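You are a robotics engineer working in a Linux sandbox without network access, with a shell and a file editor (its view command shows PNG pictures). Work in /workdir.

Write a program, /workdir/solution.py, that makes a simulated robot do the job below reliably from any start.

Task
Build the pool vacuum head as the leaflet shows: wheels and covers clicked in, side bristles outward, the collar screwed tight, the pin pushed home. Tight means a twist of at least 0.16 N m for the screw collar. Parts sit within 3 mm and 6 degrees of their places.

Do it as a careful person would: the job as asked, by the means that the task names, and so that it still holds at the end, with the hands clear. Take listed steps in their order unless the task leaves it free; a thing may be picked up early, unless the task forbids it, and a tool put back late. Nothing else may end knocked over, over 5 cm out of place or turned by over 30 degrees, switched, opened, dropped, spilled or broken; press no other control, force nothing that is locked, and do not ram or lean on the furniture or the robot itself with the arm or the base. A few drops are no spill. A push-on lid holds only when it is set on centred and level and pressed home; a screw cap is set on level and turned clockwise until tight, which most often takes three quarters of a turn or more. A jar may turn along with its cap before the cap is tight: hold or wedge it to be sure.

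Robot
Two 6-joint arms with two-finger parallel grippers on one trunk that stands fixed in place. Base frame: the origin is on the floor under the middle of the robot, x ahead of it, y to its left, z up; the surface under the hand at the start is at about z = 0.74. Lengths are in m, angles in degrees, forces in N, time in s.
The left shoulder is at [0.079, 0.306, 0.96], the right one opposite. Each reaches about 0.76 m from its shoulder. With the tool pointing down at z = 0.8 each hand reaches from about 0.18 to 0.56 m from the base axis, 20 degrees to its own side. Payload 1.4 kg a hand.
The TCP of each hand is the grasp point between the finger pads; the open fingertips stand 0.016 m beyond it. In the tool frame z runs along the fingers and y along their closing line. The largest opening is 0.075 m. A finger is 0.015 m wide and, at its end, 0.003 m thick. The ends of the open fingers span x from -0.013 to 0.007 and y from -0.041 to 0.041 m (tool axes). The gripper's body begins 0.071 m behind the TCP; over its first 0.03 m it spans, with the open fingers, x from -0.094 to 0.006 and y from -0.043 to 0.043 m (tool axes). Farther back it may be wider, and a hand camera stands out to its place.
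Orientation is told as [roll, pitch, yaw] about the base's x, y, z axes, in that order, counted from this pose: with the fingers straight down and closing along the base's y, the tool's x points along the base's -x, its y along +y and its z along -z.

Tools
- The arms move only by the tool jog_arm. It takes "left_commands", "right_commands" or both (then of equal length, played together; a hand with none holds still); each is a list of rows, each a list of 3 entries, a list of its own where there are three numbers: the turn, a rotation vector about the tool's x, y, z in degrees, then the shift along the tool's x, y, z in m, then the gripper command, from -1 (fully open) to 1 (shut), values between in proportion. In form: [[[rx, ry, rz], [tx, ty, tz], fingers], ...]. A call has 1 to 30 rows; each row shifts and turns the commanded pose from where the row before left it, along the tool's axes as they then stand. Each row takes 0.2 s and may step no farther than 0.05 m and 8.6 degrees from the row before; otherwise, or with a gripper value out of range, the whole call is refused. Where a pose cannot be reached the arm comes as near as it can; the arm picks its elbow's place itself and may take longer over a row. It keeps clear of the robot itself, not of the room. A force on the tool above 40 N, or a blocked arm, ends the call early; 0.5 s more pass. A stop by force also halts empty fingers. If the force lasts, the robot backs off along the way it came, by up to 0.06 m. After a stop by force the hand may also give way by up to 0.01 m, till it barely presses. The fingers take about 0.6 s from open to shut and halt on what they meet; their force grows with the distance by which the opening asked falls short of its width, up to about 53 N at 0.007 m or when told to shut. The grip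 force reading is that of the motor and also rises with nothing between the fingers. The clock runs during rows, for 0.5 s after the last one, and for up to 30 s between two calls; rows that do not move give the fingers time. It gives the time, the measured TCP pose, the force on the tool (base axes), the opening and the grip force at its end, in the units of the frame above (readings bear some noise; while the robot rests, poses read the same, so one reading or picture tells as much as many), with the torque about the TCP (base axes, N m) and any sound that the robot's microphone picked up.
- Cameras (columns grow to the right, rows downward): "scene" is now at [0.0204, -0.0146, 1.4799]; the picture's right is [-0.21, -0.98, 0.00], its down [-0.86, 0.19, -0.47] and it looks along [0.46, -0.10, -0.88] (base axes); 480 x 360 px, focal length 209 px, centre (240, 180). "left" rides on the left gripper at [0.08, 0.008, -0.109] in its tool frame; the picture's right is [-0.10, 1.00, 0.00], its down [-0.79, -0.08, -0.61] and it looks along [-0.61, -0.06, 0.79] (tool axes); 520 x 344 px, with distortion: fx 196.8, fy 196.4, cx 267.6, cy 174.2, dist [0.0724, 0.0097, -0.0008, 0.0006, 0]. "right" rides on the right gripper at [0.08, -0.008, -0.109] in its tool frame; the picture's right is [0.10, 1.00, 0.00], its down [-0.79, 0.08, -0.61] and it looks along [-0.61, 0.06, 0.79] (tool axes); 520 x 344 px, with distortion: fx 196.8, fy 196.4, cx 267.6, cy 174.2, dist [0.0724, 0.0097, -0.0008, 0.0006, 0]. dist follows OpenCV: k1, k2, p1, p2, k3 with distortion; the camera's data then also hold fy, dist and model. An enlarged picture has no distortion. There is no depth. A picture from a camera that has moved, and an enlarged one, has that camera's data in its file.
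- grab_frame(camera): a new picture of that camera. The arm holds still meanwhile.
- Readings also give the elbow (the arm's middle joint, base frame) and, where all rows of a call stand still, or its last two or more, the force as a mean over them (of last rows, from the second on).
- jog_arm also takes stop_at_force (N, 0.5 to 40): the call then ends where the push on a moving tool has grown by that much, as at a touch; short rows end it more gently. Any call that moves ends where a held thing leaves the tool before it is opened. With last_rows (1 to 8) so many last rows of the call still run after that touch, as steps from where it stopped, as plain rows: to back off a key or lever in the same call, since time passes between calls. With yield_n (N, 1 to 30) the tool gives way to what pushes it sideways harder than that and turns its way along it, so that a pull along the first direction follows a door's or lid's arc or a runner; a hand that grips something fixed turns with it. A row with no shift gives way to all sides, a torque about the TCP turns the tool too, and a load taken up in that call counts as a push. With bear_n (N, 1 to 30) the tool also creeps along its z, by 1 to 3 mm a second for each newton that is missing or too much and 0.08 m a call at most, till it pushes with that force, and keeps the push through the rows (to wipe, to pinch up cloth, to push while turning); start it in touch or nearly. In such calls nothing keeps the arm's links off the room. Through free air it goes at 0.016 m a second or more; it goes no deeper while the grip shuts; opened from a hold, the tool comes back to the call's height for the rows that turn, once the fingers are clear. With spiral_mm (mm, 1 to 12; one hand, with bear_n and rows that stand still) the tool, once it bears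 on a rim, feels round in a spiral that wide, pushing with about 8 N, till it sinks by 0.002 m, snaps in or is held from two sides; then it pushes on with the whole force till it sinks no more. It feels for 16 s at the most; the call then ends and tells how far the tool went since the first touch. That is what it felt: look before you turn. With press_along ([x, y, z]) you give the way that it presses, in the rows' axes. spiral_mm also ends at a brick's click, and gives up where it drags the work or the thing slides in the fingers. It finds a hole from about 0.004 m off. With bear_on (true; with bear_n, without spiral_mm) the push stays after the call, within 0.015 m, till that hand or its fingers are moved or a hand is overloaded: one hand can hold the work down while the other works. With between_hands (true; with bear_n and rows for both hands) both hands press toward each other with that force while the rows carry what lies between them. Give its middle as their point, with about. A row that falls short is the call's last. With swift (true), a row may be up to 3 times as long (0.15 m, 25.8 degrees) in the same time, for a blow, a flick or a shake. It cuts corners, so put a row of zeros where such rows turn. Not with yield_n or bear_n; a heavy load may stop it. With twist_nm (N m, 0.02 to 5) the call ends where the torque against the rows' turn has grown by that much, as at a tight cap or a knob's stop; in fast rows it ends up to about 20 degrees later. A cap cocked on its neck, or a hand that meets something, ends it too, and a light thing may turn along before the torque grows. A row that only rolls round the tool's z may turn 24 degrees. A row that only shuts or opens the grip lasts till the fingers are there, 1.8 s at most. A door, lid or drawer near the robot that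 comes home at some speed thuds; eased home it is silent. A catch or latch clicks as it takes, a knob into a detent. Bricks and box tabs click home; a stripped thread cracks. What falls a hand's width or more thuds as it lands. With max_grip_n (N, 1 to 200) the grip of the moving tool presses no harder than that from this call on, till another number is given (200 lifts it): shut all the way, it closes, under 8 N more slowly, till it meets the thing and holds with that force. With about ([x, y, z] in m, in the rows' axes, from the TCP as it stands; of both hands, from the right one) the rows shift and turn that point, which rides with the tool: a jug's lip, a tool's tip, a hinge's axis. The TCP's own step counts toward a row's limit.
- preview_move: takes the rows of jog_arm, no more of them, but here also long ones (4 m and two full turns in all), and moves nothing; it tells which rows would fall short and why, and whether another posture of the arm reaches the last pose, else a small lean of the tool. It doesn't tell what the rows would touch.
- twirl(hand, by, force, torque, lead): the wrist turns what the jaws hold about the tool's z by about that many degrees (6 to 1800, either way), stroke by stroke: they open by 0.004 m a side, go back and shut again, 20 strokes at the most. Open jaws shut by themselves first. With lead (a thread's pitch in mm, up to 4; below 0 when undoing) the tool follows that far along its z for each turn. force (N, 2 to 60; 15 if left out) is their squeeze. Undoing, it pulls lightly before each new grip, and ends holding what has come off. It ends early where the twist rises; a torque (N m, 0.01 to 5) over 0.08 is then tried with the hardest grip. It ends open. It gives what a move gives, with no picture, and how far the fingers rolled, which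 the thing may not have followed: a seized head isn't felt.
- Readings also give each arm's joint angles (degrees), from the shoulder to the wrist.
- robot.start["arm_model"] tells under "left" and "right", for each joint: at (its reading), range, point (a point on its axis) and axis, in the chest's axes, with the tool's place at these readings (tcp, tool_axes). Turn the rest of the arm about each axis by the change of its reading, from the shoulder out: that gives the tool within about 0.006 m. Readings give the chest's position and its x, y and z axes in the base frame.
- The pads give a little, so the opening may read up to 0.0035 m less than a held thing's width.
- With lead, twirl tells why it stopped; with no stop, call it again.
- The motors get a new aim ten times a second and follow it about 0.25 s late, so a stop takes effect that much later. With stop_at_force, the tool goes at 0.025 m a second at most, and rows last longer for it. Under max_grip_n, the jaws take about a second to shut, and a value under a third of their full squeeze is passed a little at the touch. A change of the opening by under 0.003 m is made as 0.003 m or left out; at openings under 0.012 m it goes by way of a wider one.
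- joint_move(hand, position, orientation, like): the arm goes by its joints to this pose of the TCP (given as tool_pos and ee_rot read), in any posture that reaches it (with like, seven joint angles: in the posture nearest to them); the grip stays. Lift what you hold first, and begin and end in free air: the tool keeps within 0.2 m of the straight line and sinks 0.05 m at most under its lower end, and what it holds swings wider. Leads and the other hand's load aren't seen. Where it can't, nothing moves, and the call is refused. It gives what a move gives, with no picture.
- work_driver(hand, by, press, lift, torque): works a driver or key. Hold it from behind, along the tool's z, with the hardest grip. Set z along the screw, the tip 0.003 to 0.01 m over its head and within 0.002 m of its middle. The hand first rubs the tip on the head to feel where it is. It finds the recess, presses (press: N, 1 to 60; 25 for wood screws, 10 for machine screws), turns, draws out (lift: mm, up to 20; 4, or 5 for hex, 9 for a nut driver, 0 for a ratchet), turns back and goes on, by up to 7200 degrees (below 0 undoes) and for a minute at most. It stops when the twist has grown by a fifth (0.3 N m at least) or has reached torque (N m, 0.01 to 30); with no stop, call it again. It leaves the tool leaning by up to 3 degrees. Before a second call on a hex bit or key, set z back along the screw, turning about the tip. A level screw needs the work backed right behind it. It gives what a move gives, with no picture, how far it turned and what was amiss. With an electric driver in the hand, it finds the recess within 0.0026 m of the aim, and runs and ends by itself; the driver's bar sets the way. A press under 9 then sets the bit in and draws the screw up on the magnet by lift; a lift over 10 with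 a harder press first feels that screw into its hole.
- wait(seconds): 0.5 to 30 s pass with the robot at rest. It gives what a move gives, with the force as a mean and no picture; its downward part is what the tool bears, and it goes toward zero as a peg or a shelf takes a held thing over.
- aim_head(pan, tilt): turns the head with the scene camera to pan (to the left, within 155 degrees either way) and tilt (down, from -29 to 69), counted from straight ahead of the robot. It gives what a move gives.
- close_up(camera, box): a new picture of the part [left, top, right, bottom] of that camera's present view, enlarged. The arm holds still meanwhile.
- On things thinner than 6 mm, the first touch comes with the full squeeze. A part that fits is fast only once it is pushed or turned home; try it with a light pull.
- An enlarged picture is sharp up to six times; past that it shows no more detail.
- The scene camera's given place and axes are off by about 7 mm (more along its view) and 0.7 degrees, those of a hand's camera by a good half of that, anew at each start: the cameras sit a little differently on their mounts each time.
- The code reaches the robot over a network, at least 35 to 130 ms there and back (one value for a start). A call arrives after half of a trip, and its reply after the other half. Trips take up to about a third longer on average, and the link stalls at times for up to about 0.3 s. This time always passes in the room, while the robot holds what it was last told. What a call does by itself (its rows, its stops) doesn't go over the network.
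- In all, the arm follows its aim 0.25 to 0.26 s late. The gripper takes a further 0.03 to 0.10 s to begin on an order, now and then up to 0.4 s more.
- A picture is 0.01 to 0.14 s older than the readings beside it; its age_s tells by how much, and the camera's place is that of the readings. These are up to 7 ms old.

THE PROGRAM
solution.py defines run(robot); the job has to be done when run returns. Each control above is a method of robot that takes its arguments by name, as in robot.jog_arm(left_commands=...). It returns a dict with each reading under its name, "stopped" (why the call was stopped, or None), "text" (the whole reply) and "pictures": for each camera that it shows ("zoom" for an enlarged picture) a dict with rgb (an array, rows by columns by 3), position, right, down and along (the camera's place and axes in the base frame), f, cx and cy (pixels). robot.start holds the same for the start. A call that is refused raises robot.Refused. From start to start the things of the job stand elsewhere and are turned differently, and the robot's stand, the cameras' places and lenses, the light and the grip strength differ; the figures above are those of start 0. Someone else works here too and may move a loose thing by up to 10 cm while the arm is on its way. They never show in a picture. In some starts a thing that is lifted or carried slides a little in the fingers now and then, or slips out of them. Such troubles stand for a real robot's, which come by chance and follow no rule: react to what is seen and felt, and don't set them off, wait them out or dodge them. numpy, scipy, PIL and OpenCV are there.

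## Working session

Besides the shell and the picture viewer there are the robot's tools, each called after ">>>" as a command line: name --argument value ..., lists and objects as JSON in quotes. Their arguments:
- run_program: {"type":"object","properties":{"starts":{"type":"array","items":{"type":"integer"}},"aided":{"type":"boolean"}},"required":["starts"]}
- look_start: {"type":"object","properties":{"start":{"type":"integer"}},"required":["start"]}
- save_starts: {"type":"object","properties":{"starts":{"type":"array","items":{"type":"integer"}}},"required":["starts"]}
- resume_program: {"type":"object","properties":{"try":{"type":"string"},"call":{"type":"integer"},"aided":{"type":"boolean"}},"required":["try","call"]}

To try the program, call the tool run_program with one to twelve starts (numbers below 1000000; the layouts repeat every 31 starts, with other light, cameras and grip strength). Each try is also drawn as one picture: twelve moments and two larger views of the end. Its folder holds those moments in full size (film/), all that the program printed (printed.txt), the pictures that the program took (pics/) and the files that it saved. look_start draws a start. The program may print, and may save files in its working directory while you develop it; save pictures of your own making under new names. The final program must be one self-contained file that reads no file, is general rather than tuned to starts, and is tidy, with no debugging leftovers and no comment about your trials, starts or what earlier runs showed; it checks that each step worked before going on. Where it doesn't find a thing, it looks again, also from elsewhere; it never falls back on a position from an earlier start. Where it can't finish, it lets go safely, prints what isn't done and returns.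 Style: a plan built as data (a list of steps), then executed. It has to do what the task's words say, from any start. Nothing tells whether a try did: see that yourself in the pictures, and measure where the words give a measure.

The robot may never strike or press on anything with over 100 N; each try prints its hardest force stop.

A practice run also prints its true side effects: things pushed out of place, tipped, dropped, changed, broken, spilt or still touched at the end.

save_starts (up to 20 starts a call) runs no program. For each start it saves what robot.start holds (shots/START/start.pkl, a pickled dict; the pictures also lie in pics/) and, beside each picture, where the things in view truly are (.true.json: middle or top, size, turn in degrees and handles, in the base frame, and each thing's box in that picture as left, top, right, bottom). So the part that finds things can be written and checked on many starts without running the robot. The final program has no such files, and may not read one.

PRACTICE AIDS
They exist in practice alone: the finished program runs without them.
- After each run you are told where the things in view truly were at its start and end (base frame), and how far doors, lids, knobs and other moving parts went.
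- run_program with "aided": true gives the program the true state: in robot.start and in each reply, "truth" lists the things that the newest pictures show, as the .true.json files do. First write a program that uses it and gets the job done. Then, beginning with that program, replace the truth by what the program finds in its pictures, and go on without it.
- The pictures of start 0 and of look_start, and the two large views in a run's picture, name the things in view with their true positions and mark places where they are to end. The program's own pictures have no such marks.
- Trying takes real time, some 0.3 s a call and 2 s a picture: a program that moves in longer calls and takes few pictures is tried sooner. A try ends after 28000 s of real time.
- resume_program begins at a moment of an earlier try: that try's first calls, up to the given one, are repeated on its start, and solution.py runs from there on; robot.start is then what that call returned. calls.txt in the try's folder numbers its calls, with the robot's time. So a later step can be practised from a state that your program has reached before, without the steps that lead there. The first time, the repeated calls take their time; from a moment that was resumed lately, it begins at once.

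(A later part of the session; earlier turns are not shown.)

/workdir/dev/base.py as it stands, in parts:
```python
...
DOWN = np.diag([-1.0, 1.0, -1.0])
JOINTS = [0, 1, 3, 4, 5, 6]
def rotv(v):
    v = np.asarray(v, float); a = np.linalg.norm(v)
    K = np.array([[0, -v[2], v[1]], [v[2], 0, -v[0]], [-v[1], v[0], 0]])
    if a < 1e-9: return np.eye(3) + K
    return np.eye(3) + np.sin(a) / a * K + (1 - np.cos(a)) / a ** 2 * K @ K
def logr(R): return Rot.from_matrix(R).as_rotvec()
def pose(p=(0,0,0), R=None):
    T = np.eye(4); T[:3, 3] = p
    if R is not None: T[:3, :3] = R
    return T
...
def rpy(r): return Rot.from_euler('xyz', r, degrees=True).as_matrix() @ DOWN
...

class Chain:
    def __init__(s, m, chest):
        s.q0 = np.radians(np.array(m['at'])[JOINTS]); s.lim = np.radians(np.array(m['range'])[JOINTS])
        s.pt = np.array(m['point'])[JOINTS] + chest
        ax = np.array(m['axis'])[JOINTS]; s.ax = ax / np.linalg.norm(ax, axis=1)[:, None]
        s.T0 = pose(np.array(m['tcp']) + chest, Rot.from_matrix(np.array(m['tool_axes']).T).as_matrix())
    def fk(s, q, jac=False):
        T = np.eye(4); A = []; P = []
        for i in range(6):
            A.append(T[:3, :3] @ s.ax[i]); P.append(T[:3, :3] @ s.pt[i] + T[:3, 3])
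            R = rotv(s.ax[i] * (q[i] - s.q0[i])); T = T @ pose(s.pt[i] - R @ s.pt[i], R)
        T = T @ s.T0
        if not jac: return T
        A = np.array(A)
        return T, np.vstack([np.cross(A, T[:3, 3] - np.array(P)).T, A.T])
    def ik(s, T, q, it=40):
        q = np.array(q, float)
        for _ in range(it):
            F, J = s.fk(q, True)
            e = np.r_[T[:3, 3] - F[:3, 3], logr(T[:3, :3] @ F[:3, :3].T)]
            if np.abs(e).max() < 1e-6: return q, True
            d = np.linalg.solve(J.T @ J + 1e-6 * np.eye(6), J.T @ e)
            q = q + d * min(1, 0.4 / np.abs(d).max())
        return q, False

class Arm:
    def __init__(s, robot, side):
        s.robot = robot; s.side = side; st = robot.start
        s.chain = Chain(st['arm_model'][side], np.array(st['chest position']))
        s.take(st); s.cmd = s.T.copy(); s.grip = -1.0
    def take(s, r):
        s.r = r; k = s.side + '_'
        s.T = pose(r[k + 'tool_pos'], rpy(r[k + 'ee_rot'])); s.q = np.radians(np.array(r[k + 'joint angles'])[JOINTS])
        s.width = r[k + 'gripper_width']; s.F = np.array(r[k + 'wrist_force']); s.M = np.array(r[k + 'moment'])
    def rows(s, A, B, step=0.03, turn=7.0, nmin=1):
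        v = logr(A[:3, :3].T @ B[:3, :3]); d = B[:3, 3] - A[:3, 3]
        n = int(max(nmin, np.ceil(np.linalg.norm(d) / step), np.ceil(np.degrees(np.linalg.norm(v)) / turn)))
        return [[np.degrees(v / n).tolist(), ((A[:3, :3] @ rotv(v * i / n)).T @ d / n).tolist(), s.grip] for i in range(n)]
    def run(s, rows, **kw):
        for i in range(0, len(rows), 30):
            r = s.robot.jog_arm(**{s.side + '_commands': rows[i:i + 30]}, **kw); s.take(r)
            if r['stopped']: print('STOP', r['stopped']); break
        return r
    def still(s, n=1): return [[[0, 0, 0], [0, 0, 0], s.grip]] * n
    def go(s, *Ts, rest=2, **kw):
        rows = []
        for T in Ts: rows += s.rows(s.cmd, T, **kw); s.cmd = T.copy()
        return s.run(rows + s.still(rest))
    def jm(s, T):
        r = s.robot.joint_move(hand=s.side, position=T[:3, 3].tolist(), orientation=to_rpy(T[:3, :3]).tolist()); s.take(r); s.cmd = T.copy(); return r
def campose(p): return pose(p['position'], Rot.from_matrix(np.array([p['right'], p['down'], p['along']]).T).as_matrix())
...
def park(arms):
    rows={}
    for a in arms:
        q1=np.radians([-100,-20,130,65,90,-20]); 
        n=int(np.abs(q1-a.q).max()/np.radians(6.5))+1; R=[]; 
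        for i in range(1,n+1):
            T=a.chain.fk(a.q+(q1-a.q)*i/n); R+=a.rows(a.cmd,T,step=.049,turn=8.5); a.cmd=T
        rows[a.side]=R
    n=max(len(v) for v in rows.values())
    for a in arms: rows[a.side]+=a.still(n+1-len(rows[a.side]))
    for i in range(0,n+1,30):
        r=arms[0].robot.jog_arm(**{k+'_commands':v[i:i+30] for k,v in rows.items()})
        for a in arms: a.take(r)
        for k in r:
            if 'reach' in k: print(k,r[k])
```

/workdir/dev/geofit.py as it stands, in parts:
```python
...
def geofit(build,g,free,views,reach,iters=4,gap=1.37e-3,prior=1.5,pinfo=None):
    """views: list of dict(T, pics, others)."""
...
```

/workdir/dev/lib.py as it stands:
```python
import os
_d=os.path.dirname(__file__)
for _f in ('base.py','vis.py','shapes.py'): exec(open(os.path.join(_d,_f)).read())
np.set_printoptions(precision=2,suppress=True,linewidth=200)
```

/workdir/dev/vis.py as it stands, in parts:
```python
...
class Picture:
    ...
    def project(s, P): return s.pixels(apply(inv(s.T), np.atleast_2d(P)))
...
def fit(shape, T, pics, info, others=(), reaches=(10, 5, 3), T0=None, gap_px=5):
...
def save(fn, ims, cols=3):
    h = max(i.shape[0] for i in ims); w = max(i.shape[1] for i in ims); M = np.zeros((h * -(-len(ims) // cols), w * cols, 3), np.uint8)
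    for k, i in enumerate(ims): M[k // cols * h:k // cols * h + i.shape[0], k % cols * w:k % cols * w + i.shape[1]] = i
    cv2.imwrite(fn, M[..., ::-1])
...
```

>>> run_program --starts '[1,5,6,8]' --aided true

```text
start 1: the program ran to its end; ended at 12 s after 15 calls; force stops 0; side effects: none; picture: runs/005_start1/film.png
truly, at the start (base frame, m): vacuum head deck middle [0.381, -0.106, 0.771], turned -90.0 degrees; ballast weight middle [0.278, 0.285, 0.748], turned -24.0 degrees; ballast weight middle [0.387, 0.45, 0.748], turned -81.0 degrees; ballast weight middle [0.335, 0.357, 0.748], turned -68.0 degrees; ballast weight middle [0.626, 0.396, 0.748], turned -109.0 degrees; side brush middle [0.3, -0.452, 0.752], turned -93.0 degrees; side brush middle [0.479, -0.367, 0.752], turned 149.0 degrees; slip ring middle [0.525, 0.025, 0.756], turned -108.0 degrees; hose swivel middle [0.549, -0.109, 0.769], turned -87.0 degrees; pole fork middle [0.561, -0.296, 0.802], turned -109.0 degrees; fork pin middle [0.569, -0.375, 0.748], turned 80.0 degrees; vacuum wheel middle [0.307, 0.095, 0.76], turned 167.0 degrees; weight cover middle [0.269, -0.364, 0.748], turned 57.0 degrees; vacuum wheel middle [0.254, 0.2, 0.76], turned 100.0 degrees; weight cover middle [0.264, -0.571, 0.748], turned 134.0 degrees; vacuum wheel middle [0.591, 0.152, 0.76], turned -34.0 degrees
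truly, at the end (base frame, m): vacuum head deck middle [0.381, -0.106, 0.771], turned -90.0 degrees; ballast weight middle [0.278, 0.285, 0.748], turned -24.0 degrees; ballast weight middle [0.387, 0.45, 0.748], turned -81.0 degrees; ballast weight middle [0.335, 0.357, 0.748], turned -68.0 degrees; ballast weight middle [0.626, 0.396, 0.748], turned -109.0 degrees; side brush middle [0.3, -0.452, 0.752], turned -93.0 degrees; side brush middle [0.479, -0.367, 0.752], turned 149.0 degrees; slip ring middle [0.525, 0.025, 0.756], turned -108.0 degrees; hose swivel middle [0.549, -0.109, 0.769], turned -87.0 degrees; pole fork middle [0.561, -0.296, 0.802], turned -109.0 degrees; fork pin middle [0.569, -0.375, 0.748], turned 80.0 degrees; vacuum wheel middle [0.307, 0.095, 0.76], turned 167.0 degrees; weight cover middle [0.269, -0.364, 0.748], turned 57.0 degrees; vacuum wheel middle [0.254, 0.2, 0.76], turned 100.0 degrees; weight cover middle [0.264, -0.571, 0.748], turned 134.0 degrees; vacuum wheel middle [0.591, 0.152, 0.76], turned -34.0 degrees
[0.0179 0.4528 0.9401] [ 0.0189 -0.4542  0.9391] [ 1.6 -3.2 80.6]
4 2 16 11.734911441802979 1798531204.111267

start 5: the program ran to its end; ended at 12 s after 15 calls; force stops 0; side effects: none; picture: runs/005_start5/film.png
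truly, at the start (base frame, m): vacuum head deck middle [0.416, 0.071, 0.771], turned -90.0 degrees; ballast weight middle [0.299, 0.422, 0.748], turned 138.0 degrees; ballast weight middle [0.473, 0.628, 0.748], turned 95.0 degrees; ballast weight middle [0.488, 0.481, 0.748], turned 33.0 degrees; ballast weight middle [0.715, 0.474, 0.748], turned -168.0 degrees; side brush middle [0.624, -0.153, 0.752], turned 94.0 degrees; side brush middle [0.585, -0.379, 0.752], turned -2.0 degrees; slip ring middle [0.591, 0.232, 0.756], turned -97.0 degrees; hose swivel middle [0.536, 0.13, 0.769], turned -115.0 degrees; pole fork middle [0.56, -0.114, 0.802], turned -94.0 degrees; fork pin middle [0.378, -0.409, 0.748], turned 118.0 degrees; vacuum wheel middle [0.278, 0.516, 0.76], turned -53.0 degrees; weight cover middle [0.415, -0.349, 0.748], turned 15.0 degrees; vacuum wheel middle [0.584, 0.468, 0.76], turned 143.0 degrees; weight cover middle [0.493, -0.203, 0.748], turned -38.0 degrees; vacuum wheel middle [0.515, 0.557, 0.76], turned 119.0 degrees
truly, at the end (base frame, m): vacuum head deck middle [0.416, 0.071, 0.771], turned -90.0 degrees; ballast weight middle [0.299, 0.422, 0.748], turned 138.0 degrees; ballast weight middle [0.473, 0.628, 0.748], turned 95.0 degrees; ballast weight middle [0.488, 0.481, 0.748], turned 33.0 degrees; ballast weight middle [0.715, 0.474, 0.748], turned -168.0 degrees; side brush middle [0.624, -0.153, 0.752], turned 94.0 degrees; side brush middle [0.585, -0.379, 0.752], turned -2.0 degrees; hose swivel middle [0.536, 0.13, 0.769], turned -115.0 degrees; pole fork middle [0.56, -0.114, 0.802], turned -94.0 degrees; fork pin middle [0.378, -0.409, 0.748], turned 118.0 degrees; vacuum wheel middle [0.278, 0.516, 0.76], turned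 -53.0 degrees; weight cover middle [0.415, -0.349, 0.748], turned 15.0 degrees; vacuum wheel middle [0.584, 0.468, 0.76], turned 143.0 degrees; weight cover middle [0.493, -0.203, 0.748], turned -38.0 degrees; vacuum wheel middle [0.515, 0.557, 0.76], turned 119.0 degrees; weight cover middle [0.319, -0.172, 0.748], turned -52.0 degrees
[0.0159 0.4534 0.9378] [ 0.0181 -0.4554  0.9404] [ 2.1 -3.1 78.7]
4 2 16 13.239612817764282 1798531205.9483037

start 6: the program ran to its end; ended at 12 s after 15 calls; force stops 0; side effects: none; picture: runs/005_start6/film.png
truly, at the start (base frame, m): vacuum head deck middle [0.381, 0.106, 0.771], turned -90.0 degrees; ballast weight middle [0.608, 0.43, 0.748], turned 26.0 degrees; ballast weight middle [0.31, 0.528, 0.748], turned -80.0 degrees; ballast weight middle [0.247, 0.318, 0.748], turned 143.0 degrees; ballast weight middle [0.349, 0.6, 0.748], turned -174.0 degrees; side brush middle [0.297, -0.322, 0.752], turned -80.0 degrees; side brush middle [0.488, -0.364, 0.752], turned -48.0 degrees; slip ring middle [0.537, 0.244, 0.756], turned -86.0 degrees; hose swivel middle [0.557, 0.146, 0.769], turned -100.0 degrees; pole fork middle [0.538, -0.053, 0.802], turned -70.0 degrees; fork pin middle [0.241, -0.117, 0.748], turned 125.0 degrees; vacuum wheel middle [0.272, 0.437, 0.76], turned 147.0 degrees; weight cover middle [0.576, -0.154, 0.748], turned 124.0 degrees; vacuum wheel middle [0.376, 0.376, 0.766], turned -90.0 degrees; weight cover middle [0.492, -0.12, 0.748], turned -55.0 degrees; vacuum wheel middle [0.394, 0.673, 0.76], turned -134.0 degrees
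truly, at the end (base frame, m): vacuum head deck middle [0.381, 0.106, 0.771], turned -90.0 degrees; ballast weight middle [0.31, 0.528, 0.748], turned -80.0 degrees; ballast weight middle [0.247, 0.318, 0.748], turned 143.0 degrees; ballast weight middle [0.349, 0.6, 0.748], turned -174.0 degrees; side brush middle [0.297, -0.322, 0.752], turned -80.0 degrees; side brush middle [0.488, -0.364, 0.752], turned -48.0 degrees; slip ring middle [0.537, 0.244, 0.756], turned -86.0 degrees; hose swivel middle [0.557, 0.146, 0.769], turned -100.0 degrees; pole fork middle [0.538, -0.053, 0.802], turned -70.0 degrees; fork pin middle [0.241, -0.117, 0.748], turned 125.0 degrees; vacuum wheel middle [0.272, 0.437, 0.76], turned 147.0 degrees; weight cover middle [0.576, -0.154, 0.748], turned 124.0 degrees; vacuum wheel middle [0.376, 0.376, 0.766], turned -90.0 degrees; weight cover middle [0.492, -0.12, 0.748], turned -55.0 degrees; weight cover middle [0.475, -0.222, 0.748], turned -97.0 degrees; vacuum wheel middle [0.631, 0.538, 0.76], turned -114.0 degrees
[0.0156 0.4535 0.9369] [ 0.0193 -0.4519  0.94  ] [ 2.  -3.7 80.1]
4 2 16 13.319080114364624 1798531203.8575191

start 8: the program ran to its end; ended at 12 s after 15 calls; force stops 0; side effects: none; picture: runs/005_start8/film.png
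truly, at the start (base frame, m): vacuum head deck middle [0.416, 0.0, 0.771], turned -90.0 degrees; ballast weight middle [0.331, 0.54, 0.748], turned 53.0 degrees; ballast weight middle [0.714, 0.326, 0.748], turned 0.0 degrees; ballast weight middle [0.591, 0.376, 0.748], turned 160.0 degrees; ballast weight middle [0.532, 0.501, 0.748], turned 172.0 degrees; side brush middle [0.513, -0.444, 0.752], turned 178.0 degrees; side brush middle [0.392, -0.309, 0.752], turned -64.0 degrees; slip ring middle [0.577, 0.137, 0.756], turned -108.0 degrees; hose swivel middle [0.581, 0.024, 0.769], turned -61.0 degrees; pole fork middle [0.562, -0.195, 0.802], turned -83.0 degrees; fork pin middle [0.491, -0.238, 0.748], turned 139.0 degrees; vacuum wheel middle [0.484, 0.389, 0.76], turned -96.0 degrees; weight cover middle [0.307, -0.208, 0.748], turned -68.0 degrees; vacuum wheel middle [0.362, 0.45, 0.76], turned -121.0 degrees; weight cover middle [0.617, -0.298, 0.748], turned 102.0 degrees; vacuum wheel middle [0.632, 0.248, 0.76], turned -153.0 degrees
truly, at the end (base frame, m): vacuum head deck middle [0.416, 0.0, 0.771], turned -90.0 degrees; ballast weight middle [0.591, 0.376, 0.748], turned 160.0 degrees; ballast weight middle [0.532, 0.501, 0.748], turned 172.0 degrees; side brush middle [0.513, -0.444, 0.752], turned 178.0 degrees; side brush middle [0.392, -0.309, 0.752], turned -64.0 degrees; slip ring middle [0.577, 0.137, 0.756], turned -108.0 degrees; hose swivel middle [0.581, 0.024, 0.769], turned -61.0 degrees; pole fork middle [0.562, -0.195, 0.802], turned -83.0 degrees; fork pin middle [0.491, -0.238, 0.748], turned 139.0 degrees; vacuum wheel middle [0.484, 0.389, 0.76], turned -96.0 degrees; weight cover middle [0.307, -0.208, 0.748], turned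 -68.0 degrees; vacuum wheel middle [0.362, 0.45, 0.76], turned -121.0 degrees; weight cover middle [0.617, -0.298, 0.748], turned 102.0 degrees; vacuum wheel middle [0.632, 0.248, 0.76], turned -153.0 degrees; weight cover middle [0.472, -0.289, 0.748], turned -52.0 degrees; vacuum wheel middle [0.312, 0.393, 0.76], turned 172.0 degrees
[0.0165 0.4532 0.9392] [ 0.0148 -0.4533  0.9411] [ 2.  -3.3 80.7]
4 2 16 12.73430609703064 1798531205.3418136
```

```bash
cd /workdir; ls runs; tail -n 3 runs/00[5-9]*/printed.txt
```

```text
002_start0
003_start0
004_start13
005_start1
005_start5
005_start6
005_start8
==> runs/005_start1/printed.txt <==
[0.0179 0.4528 0.9401] [ 0.0189 -0.4542  0.9391] [ 1.6 -3.2 80.6]
4 2 16 11.734911441802979 1798531204.111267

==> runs/005_start5/printed.txt <==
[0.0159 0.4534 0.9378] [ 0.0181 -0.4554  0.9404] [ 2.1 -3.1 78.7]
4 2 16 13.239612817764282 1798531205.9483037

==> runs/005_start6/printed.txt <==
[0.0156 0.4535 0.9369] [ 0.0193 -0.4519  0.94  ] [ 2.  -3.7 80.1]
4 2 16 13.319080114364624 1798531203.8575191

==> runs/005_start8/printed.txt <==
[0.0165 0.4532 0.9392] [ 0.0148 -0.4533  0.9411] [ 2.  -3.3 80.7]
4 2 16 12.73430609703064 1798531205.3418136
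```

```bash
cd /workdir/dev; cat >> vis.py <<'EOF'
def top_view(pics, z, x=(0.14, 0.78), y=(-0.78, 0.76), res=0.001):
    X, Y = np.meshgrid(np.arange(x[1], x[0], -res), np.arange(y[1], y[0], -res), indexing='ij')
    P = np.stack([X, Y, np.full_like(X, z)], -1).reshape(-1, 3); out = np.zeros(X.shape + (3,), np.uint8); best = np.zeros(X.shape)
    for p in pics:
        u = p.project(P).astype(np.float32).reshape(X.shape + (2,)); m = np.minimum(u, p.size - 1 - u).min(2)
        k = m > best; out[k] = cv2.remap(p.rgb, u[..., 0], u[..., 1], cv2.INTER_LINEAR)[k]; best = np.maximum(best, m)
    return out
EOF
python3 - <<'EOF'
from lib import *
ims=[]
for s in(6,8):
    D=pickle.load(open(f'../runs/005_start{s}/scene.pkl','rb'))
    ims.append(top_view([Picture(t) for t in D['tiles']],0.75))
ims.append(np.hstack([D['pano'][0]['rgb'],D['full']['rgb'],D['pano'][1]['rgb']]))
M=np.zeros((640*2+360,1540,3),np.uint8); y=0
for i in ims: M[y:y+i.shape[0],:i.shape[1]]=i[:,:1540][:M.shape[0]-y]; y+=i.shape[0]
cv2.imwrite('../tmp/a.png',M[...,::-1])
EOF
```

```text
(no output)
```

View /workdir/tmp/a.png

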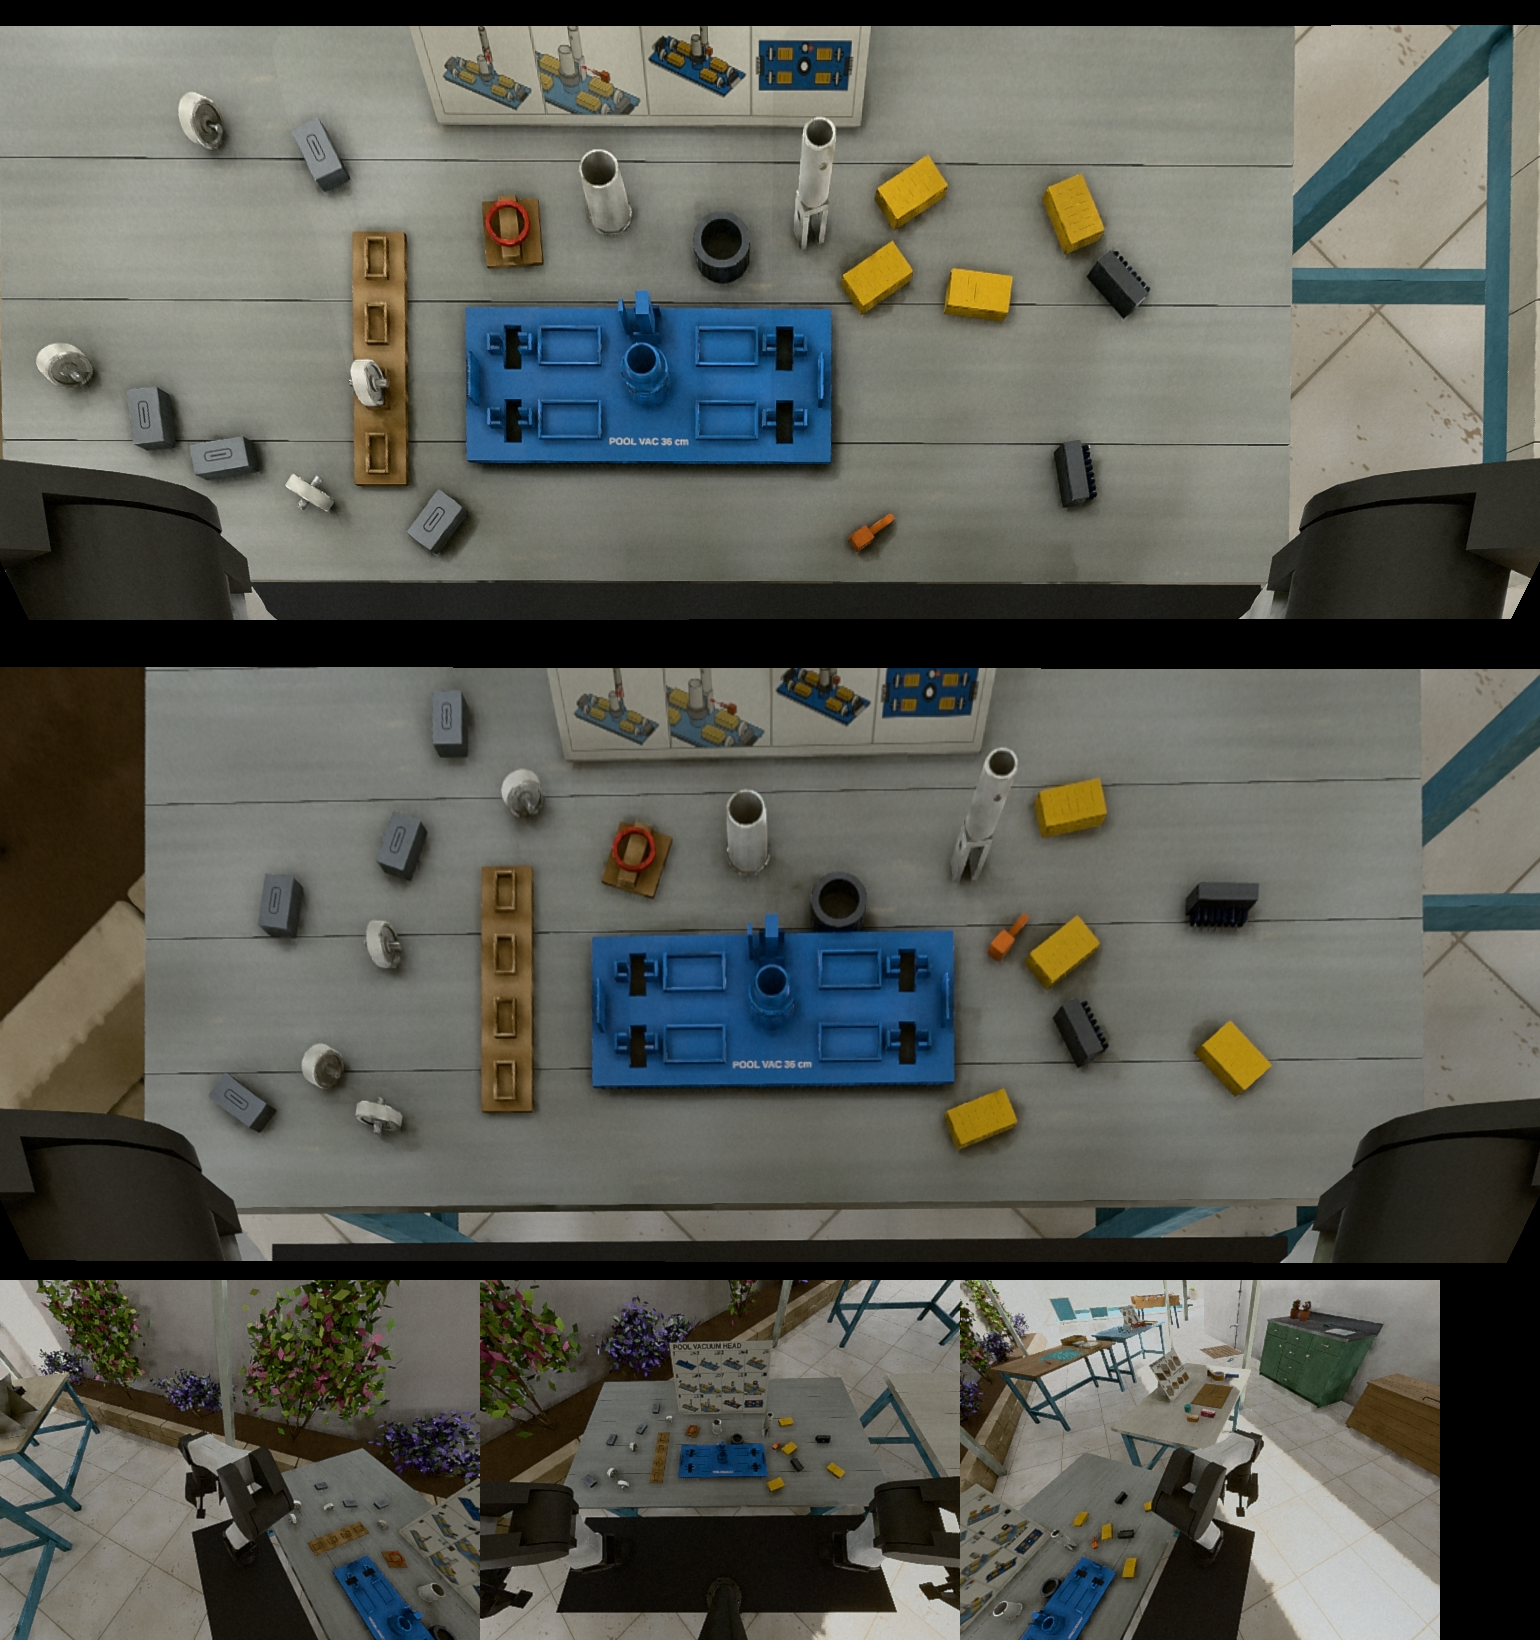

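```bash
cd /workdir
python3 - <<'EOF'
s=open('dev/base.py').read()
a=s.index('class Chain'); b=s.index('class Arm')
s=s[:a]+'''def Rx(a): return rotv([a, 0, 0])
def Ry(a): return rotv([0, a, 0])
def Rz(a): return rotv([0, 0, a])
def wrap(a): return (a + np.pi) % (2 * np.pi) - np.pi

class Chain:
    """An arm's joints: a turntable, three hinges in one plane and a wrist whose two axes cross."""
    def __init__(s, m, chest):
        q = np.radians(m['at'])[JOINTS]; s.lim = np.radians(m['range'])[JOINTS]
        pt = np.array(m['point'])[JOINTS] + chest; ax = np.array(m['axis'])[JOINTS]
        s.m = -np.sign(ax[0, 2]); s.root = np.array([pt[0, 0], pt[0, 1], pt[1, 2]])
        W = pt[4] + ax[4] * (ax[4] @ (pt[5] - pt[4]))
        out = Rz(-s.m * q[0])[:, 0]; k = np.diff([[out @ (p - s.root), p[2] - s.root[2]] for p in (s.root, *pt[1:4], W)], axis=0)
        s.r0 = k[0, 0]; s.L = np.hypot(*k[1:].T); s.bend = np.arctan2(*k[2]) - q[1] - q[2]
        s.tcp = np.array(m['tool_axes']) @ (np.array(m['tcp']) + chest - W)
    def fk(s, q, jac=False):
        A = Rz(-s.m * q[0]); a = np.cumsum(q[1:4]) + [0, s.bend, 0]
        P = s.root + np.cumsum([[s.r0, 0, 0], *(np.c_[np.sin(a), 0 * a, np.cos(a)] * s.L[:, None])], axis=0) @ A.T
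        B = A @ Ry(a[2] - np.pi); C = B @ Rx(s.m * (q[4] - np.pi / 2)); R = C @ Rz(s.m * q[5]) @ DOWN
        T = pose(P[3] + R @ s.tcp, R)
        if not jac: return T
        ax = np.array([[0, 0, -s.m], A[:, 1], A[:, 1], A[:, 1], s.m * B[:, 0], s.m * C[:, 2]])
        return T, np.vstack([np.cross(ax, T[:3, 3] - np.array([s.root, *P, P[3]])).T, ax.T])
    def ik(s, T):
        """Joint angles for a tool pose, and how far (rad) the tightest joint is from its end."""
        W = T[:3, 3] - T[:3, :3] @ s.tcp - s.root; psi = np.arctan2(W[1], W[0])
        M = Rz(-psi) @ T[:3, :3] @ DOWN
        pitch = np.arctan2(M[0, 2], M[2, 2]) + np.pi; side = -np.arcsin(np.clip(M[1, 2], -1, 1)); roll = np.arctan2(M[1, 0], M[1, 1])
        r = np.hypot(W[0], W[1]) - s.r0 - s.L[2] * np.sin(pitch); z = W[2] - s.L[2] * np.cos(pitch)
        c = (r * r + z * z - s.L[0] ** 2 - s.L[1] ** 2) / (2 * s.L[0] * s.L[1]); e = np.arccos(np.clip(c, -1, 1))
        q2 = np.arctan2(r, z) - np.arctan2(s.L[1] * np.sin(e), s.L[0] + s.L[1] * np.cos(e)); q3 = e - s.bend
        q = np.array([-s.m * psi, q2, q3, wrap(pitch - q2 - q3), np.pi / 2 + s.m * side, s.m * roll])
        return q, min((q - s.lim[:, 0]).min(), (s.lim[:, 1] - q).min(), e - 0.2 if c < 1 else -0.2 - (c - 1))

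'''+s[b:]
s=s.replace("            if r['stopped']: print('STOP', r['stopped']); break\n","""            bad = r['stopped'] or [v for k, v in r.items() if 'out of reach' in k]
            if bad: print('STOP', bad); s.jm(s.T); break
""")
s=s.replace("    def jm(s, T):","""    def swing(s, q1, rest=2):
        q0 = s.chain.ik(s.cmd)[0]; n = int(np.abs(q1 - q0).max() / np.radians(6)) + 1; R = []
        for i in range(1, n + 1):
            T = s.chain.fk(q0 + (q1 - q0) * i / n); R += s.rows(s.cmd, T, step=.049, turn=8.5); s.cmd = T
        return s.run(R + s.still(rest))
    def jm(s, T):""")
s=s.replace("q1=np.radians([-100,-20,130,65,90,-20])","q1=np.radians([-125,-20,130,65,90,-20])")
open('dev/base.py','w').write(s)
EOF
cat > dev/x3.py <<'EOF'
def run(robot):
    L, R = Arm(robot,'left'), Arm(robot,'right'); log=[]; park([L,R])
    rng=np.random.default_rng(int(robot.start['left_tool_pos'][1]*1e4))
    truth=robot.start['truth']
    deck=np.array([t for t in truth if 'deck' in t['name']][0]['centre']); deck[2]=0.755
    def shot(a, tag, boxes=(), zooms=()):
        e=dict(tag=tag, side=a.side, cmd=a.cmd.copy(), r={k:v for k,v in a.r.items() if k.startswith(a.side)}, z=[])
        def cu(b): e['z'].append(robot.close_up(camera=a.side,box=[int(v) for v in b])['pictures']['zoom'])
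        for b in boxes: cu(b)
        for X,h in zooms:
            p=e['z'][0]; C=(X-p['position'])@campose(p)[:3,:3]; u=C[:2]/C[2]*197+[267.6,174.2]; w=min(250,max(44,h/C[2]*197))
            u=np.clip(u,[w,w*0.66],[520-w,344-w*.66]); cu([u[0]-w,u[1]-w*.66,u[0]+w,u[1]+w*.66])
        log.append(e)
    def up(a):
        q=a.chain.ik(a.cmd)[0]
        while a.chain.fk(q)[2,3]<0.93: q[1]-=0.02
        return q
    def visit(a,T):
        a.swing(up(a),0); c=a.cmd; a.cmd=T; q=up(a); a.cmd=c; a.swing(q,0); a.swing(a.chain.ik(T)[0],3)
    look=np.array([-0.61,0,0.79]); cam=np.array([0.08,0,-0.109])
    for a,sg in ((R,-1),(L,1)):
        first=True
        for i in range(22):
            for _ in range(500):
                T=pose([deck[0]+rng.uniform(-.1,.05),deck[1]+rng.uniform(-.22,.22),rng.uniform(.83,.88)],rpy([rng.normal(0,6),rng.normal(-3,8),rng.uniform(-180,180)]))
                c=T[:3,3]+T[:3,:3]@cam; d=T[:3,:3]@np.array([-.35,0,.93]); hit=c+d*(0.755-c[2])/d[2]
                if abs(T[1,3]-deck[1])<.08 and T[2,3]<.845: continue
                if a.chain.ik(T)[1]>0.12 and abs(hit[0]-deck[0])<.05 and abs(hit[1]-deck[1])<.15: break
            visit(a,T) if first or abs(a.chain.ik(T)[0][5]-a.q[5])>1 else a.go(T,rest=3)
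            first=False
            shot(a,'deck',[(0,0,520,344),(130,0,400,178)])
            if i%4==0:
                for dq in (1,-1):
                    q=a.chain.ik(T)[0]; a.swing(q+dq*np.radians([3,-2,-2,4,4,6]),0); a.swing(q,3); shot(a,'deck',[(0,0,520,344),(130,0,400,178)])
        fork=[t['centre'] for t in truth if 'fork' in t['name'] and 'pin' not in t['name']][0]
        names=['cover','brush','pin','pole'] if a is R else ['wheel','ballast','slip','swivel']
        for n in names:
            c=[t for t in truth if n in t['name']]
            if not c: continue
            t=min(c,key=lambda t:np.hypot(t['centre'][0]-.3,t['centre'][1]-sg*.3)); X=np.array(t['centre']); done=[]
            for _ in range(600):
                yaw=rng.uniform(-180,180); Rm=Rz(np.radians(yaw))@Ry(np.radians(rng.uniform(-30,10)))@DOWN
                p=X-Rm@(cam+np.array([-.45,0,.89])*rng.uniform(.16,.22)); T=pose(p,Rm)
                if p[2]<(0.90 if np.hypot(*(p-fork)[:2])<.13 else 0.83) or p[0]>deck[0]+.17: continue
                if a.chain.ik(T)[1]<.1 or any(abs(wrap(np.radians(yaw-y)))<.8 for y in done): continue
                done.append(yaw); visit(a,T); shot(a,(n,t),[(0,0,520,344)],[(X,.085 if n!='pole' else .13)])
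                if len(done)==4: break
        a.swing(up(a),0); park([a])
    pickle.dump(dict(log=log,start={k:v for k,v in robot.start.items() if k!='pictures'}),open('log.pkl','wb'))
EOF
cat dev/base.py dev/x3.py > solution.py; cd dev; python3 - <<'EOF'
from lib import *
D=pickle.load(open('../runs/004_start13/log.pkl','rb')); st=D['start']
ch={s:Chain(st['arm_model'][s],np.array(st['chest position'])) for s in('left','right')}
for c in ch.values(): print(c.root*1e3,c.r0,c.L*1e3,np.degrees(c.bend),c.tcp*1e3)
for e in D['log'][::8]:
    s=e['side']; r=e['r']; T=pose(r[s+'_tool_pos'],rpy(r[s+'_ee_rot'])); q=np.radians(np.array(r[s+'_joint angles'])[JOINTS])
    F,J=ch[s].fk(q,True); print((F[:3,3]-T[:3,3])*1e3,np.degrees(ch[s].ik(T)[0]-q), np.abs(np.array([np.r_[(ch[s].fk(q+d)[:3,3]-F[:3,3]),logr(ch[s].fk(q+d)[:3,:3]@F[:3,:3].T)] for d in np.eye(6)*1e-5]).T/1e-5-J).max())
EOF
```

```text
[ 59.9 299.9 960. ] 0.020036965821180183 [264.01 252.26  74.08] -13.759196334131351 [ 44.09   0.01 166.26]
[  59.9 -300.1  960. ] 0.020002366286722414 [263.95 252.29  73.98] -13.77366546059967 [ 43.97   0.02 166.31]
[ 0.02  0.02 -0.08] [-0.   -0.   -0.01  0.03 -0.    0.01] 1.5950806570297349e-06
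[-0.03 -0.01  0.23] [-0.02  0.04 -0.01 -0.01 -0.04 -0.03] 1.4958297083755845e-06
[-0.14  0.22 -0.19] [-0.06 -0.03  0.01  0.01 -0.05  0.01] 1.4046064605310882e-06
[-0.05  0.16  0.11] [ 0.01  0.01  0.01 -0.06  0.01  0.06] 1.6879756441212646e-06
[-0.53  0.03 -0.13] [-0.11  0.04 -0.07 -0.05 -0.06 -0.11] 1.988123659479868e-06
[-0.13 -0.09  0.09] [-0.01  0.04 -0.04  0.02  0.01 -0.05] 1.8665156946151562e-06
```

>>> run_program --starts '[13,2,3]' --aided true

```text
start 13: the program ran to its end; ended at 487 s after 399 calls; force stops 0; side effects: none; picture: runs/006_start13/film.png
truly, at the start (base frame, m): vacuum head deck middle [0.346, 0.0, 0.771], turned -90.0 degrees; ballast weight middle [0.389, 0.338, 0.748], turned 8.0 degrees; ballast weight middle [0.316, 0.453, 0.748], turned -61.0 degrees; ballast weight middle [0.614, 0.289, 0.748], turned -42.0 degrees; ballast weight middle [0.555, 0.432, 0.748], turned 41.0 degrees; side brush middle [0.59, -0.488, 0.752], turned -91.0 degrees; slip ring middle [0.495, 0.14, 0.756], turned -88.0 degrees; hose swivel middle [0.536, 0.066, 0.769], turned -97.0 degrees; pole fork middle [0.474, -0.183, 0.802], turned -104.0 degrees; fork pin middle [0.361, -0.444, 0.748], turned 15.0 degrees; vacuum wheel middle [0.456, 0.424, 0.76], turned 164.0 degrees; weight cover middle [0.426, -0.274, 0.748], turned -4.0 degrees; vacuum wheel middle [0.216, 0.425, 0.76], turned 139.0 degrees; weight cover middle [0.268, -0.463, 0.748], turned 164.0 degrees; vacuum wheel middle [0.442, 0.208, 0.76], turned -140.0 degrees; weight cover middle [0.287, -0.289, 0.748], turned -153.0 degrees
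truly, at the end (base frame, m): vacuum head deck middle [0.346, 0.0, 0.771], turned -90.0 degrees; ballast weight middle [0.389, 0.338, 0.748], turned 8.0 degrees; ballast weight middle [0.316, 0.453, 0.748], turned -61.0 degrees; ballast weight middle [0.614, 0.289, 0.748], turned -42.0 degrees; ballast weight middle [0.555, 0.432, 0.748], turned 41.0 degrees; side brush middle [0.59, -0.488, 0.752], turned -91.0 degrees; side brush middle [0.354, -0.559, 0.752], turned -129.0 degrees; slip ring middle [0.495, 0.14, 0.756], turned -88.0 degrees; hose swivel middle [0.536, 0.066, 0.769], turned -97.0 degrees; pole fork middle [0.474, -0.183, 0.802], turned -104.0 degrees; fork pin middle [0.361, -0.444, 0.748], turned 15.0 degrees; vacuum wheel middle [0.456, 0.424, 0.76], turned 164.0 degrees; weight cover middle [0.426, -0.274, 0.748], turned -4.0 degrees; vacuum wheel middle [0.216, 0.425, 0.76], turned 139.0 degrees; weight cover middle [0.268, -0.463, 0.748], turned 164.0 degrees; vacuum wheel middle [0.442, 0.208, 0.76], turned -140.0 degrees
STOP ["row 5 (row 5: the arm would meet the robot's body; short by 0.009 m and 3.0 degrees)"]
STOP ["row 11 (row 11: the arm would meet the robot's body; short by 0.002 m and 6.0 degrees)"]

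start 2: the program ran to its end; ended at 478 s after 401 calls; force stops 0; side effects: none; picture: runs/006_start2/film.png
truly, at the start (base frame, m): vacuum head deck middle [0.346, -0.071, 0.771], turned -90.0 degrees; ballast weight middle [0.584, 0.265, 0.748], turned 121.0 degrees; ballast weight middle [0.32, 0.473, 0.748], turned -127.0 degrees; ballast weight middle [0.539, 0.38, 0.748], turned 68.0 degrees; ballast weight middle [0.268, 0.358, 0.748], turned 47.0 degrees; side brush middle [0.243, -0.505, 0.752], turned 28.0 degrees; side brush middle [0.429, -0.388, 0.752], turned -74.0 degrees; slip ring middle [0.52, 0.076, 0.756], turned -86.0 degrees; hose swivel middle [0.462, -0.308, 0.769], turned 166.0 degrees; pole fork middle [0.49, -0.239, 0.802], turned -92.0 degrees; fork pin middle [0.268, -0.318, 0.748], turned -120.0 degrees; vacuum wheel middle [0.435, 0.118, 0.757], turned 174.0 degrees; weight cover middle [0.592, -0.356, 0.748], turned -43.0 degrees; vacuum wheel middle [0.524, 0.194, 0.76], turned -147.0 degrees; weight cover middle [0.338, -0.418, 0.748], turned 49.0 degrees; vacuum wheel middle [0.396, 0.386, 0.76], turned -111.0 degrees
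truly, at the end (base frame, m): vacuum head deck middle [0.346, -0.071, 0.771], turned -90.0 degrees; ballast weight middle [0.584, 0.265, 0.748], turned 121.0 degrees; ballast weight middle [0.32, 0.473, 0.748], turned -127.0 degrees; ballast weight middle [0.539, 0.38, 0.748], turned 68.0 degrees; ballast weight middle [0.268, 0.358, 0.748], turned 47.0 degrees; side brush middle [0.243, -0.505, 0.752], turned 28.0 degrees; side brush middle [0.429, -0.388, 0.752], turned -74.0 degrees; slip ring middle [0.52, 0.076, 0.756], turned -86.0 degrees; hose swivel middle [0.462, -0.308, 0.769], turned 166.0 degrees; pole fork middle [0.49, -0.239, 0.802], turned -92.0 degrees; fork pin middle [0.268, -0.318, 0.748], turned -120.0 degrees; vacuum wheel middle [0.435, 0.118, 0.757], turned 174.0 degrees; weight cover middle [0.592, -0.356, 0.748], turned -43.0 degrees; vacuum wheel middle [0.524, 0.194, 0.76], turned -147.0 degrees; weight cover middle [0.338, -0.418, 0.748], turned 49.0 degrees; vacuum wheel middle [0.396, 0.386, 0.76], turned -111.0 degrees

start 3: the program ran to its end; ended at 514 s after 416 calls; force stops 0; side effects: none; picture: runs/006_start3/film.png
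truly, at the start (base frame, m): vacuum head deck middle [0.381, 0.035, 0.771], turned -90.0 degrees; ballast weight middle [0.612, 0.455, 0.748], turned -56.0 degrees; ballast weight middle [0.283, 0.392, 0.748], turned 46.0 degrees; ballast weight middle [0.587, 0.577, 0.748], turned 31.0 degrees; ballast weight middle [0.52, 0.521, 0.748], turned -13.0 degrees; side brush middle [0.426, -0.47, 0.752], turned 44.0 degrees; side brush middle [0.608, -0.202, 0.752], turned -143.0 degrees; slip ring middle [0.536, 0.155, 0.756], turned -90.0 degrees; hose swivel middle [0.577, 0.244, 0.769], turned -162.0 degrees; pole fork middle [0.535, -0.174, 0.802], turned -91.0 degrees; fork pin middle [0.414, -0.314, 0.748], turned 102.0 degrees; vacuum wheel middle [0.479, 0.245, 0.76], turned 33.0 degrees; weight cover middle [0.35, -0.263, 0.748], turned -122.0 degrees; vacuum wheel middle [0.357, 0.48, 0.76], turned 118.0 degrees; weight cover middle [0.297, -0.408, 0.748], turned -85.0 degrees; weight cover middle [0.464, -0.238, 0.748], turned -71.0 degrees
truly, at the end (base frame, m): vacuum head deck middle [0.381, 0.035, 0.771], turned -90.0 degrees; ballast weight middle [0.612, 0.455, 0.748], turned -56.0 degrees; ballast weight middle [0.283, 0.392, 0.748], turned 46.0 degrees; ballast weight middle [0.587, 0.577, 0.748], turned 31.0 degrees; ballast weight middle [0.52, 0.521, 0.748], turned -13.0 degrees; side brush middle [0.426, -0.47, 0.752], turned 44.0 degrees; side brush middle [0.608, -0.202, 0.752], turned -143.0 degrees; slip ring middle [0.536, 0.155, 0.756], turned -90.0 degrees; hose swivel middle [0.577, 0.244, 0.769], turned -162.0 degrees; pole fork middle [0.535, -0.174, 0.802], turned -91.0 degrees; fork pin middle [0.414, -0.314, 0.748], turned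 102.0 degrees; vacuum wheel middle [0.479, 0.245, 0.76], turned 33.0 degrees; weight cover middle [0.35, -0.263, 0.748], turned -122.0 degrees; vacuum wheel middle [0.357, 0.48, 0.76], turned 118.0 degrees; weight cover middle [0.297, -0.408, 0.748], turned -85.0 degrees; vacuum wheel middle [0.634, 0.344, 0.76], turned 45.0 degrees
```

```bash
cd /workdir/dev; python3 - <<'EOF'
from lib import *
L={s:pickle.load(open(f'../runs/006_start{s}/log.pkl','rb'))['log'] for s in(13,2,3)}
from collections import Counter
print({s:Counter(e['tag'] if e['tag']=='deck' else e['tag'][0] for e in L[s]) for s in L})
def crop(e):
    z=e['z'][1]; return z['rgb'][:344]
ims=[]
for n in('cover','brush','pin','pole'):
    ims+=[crop(e) for e in L[2] if e['tag'][0]==n][:3]
save('../tmp/a.png',ims,3)
ims=[]
for n in('wheel','ballast','slip','swivel'):
    ims+=[crop(e) for e in L[2 if n=='wheel' else 13] if e['tag'][0]==n][:3]
save('../tmp/b.png',ims,3)
EOF
```

```text
{13: Counter({'deck': 68, 'cover': 4, 'pin': 4, 'wheel': 4, 'ballast': 4, 'slip': 4, 'swivel': 2}), 2: Counter({'deck': 68, 'brush': 4, 'pin': 4, 'wheel': 4, 'cover': 3, 'ballast': 3, 'slip': 2}), 3: Counter({'deck': 68, 'brush': 4, 'pin': 4, 'wheel': 4, 'ballast': 4, 'slip': 4, 'cover': 3, 'swivel': 2})}
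```

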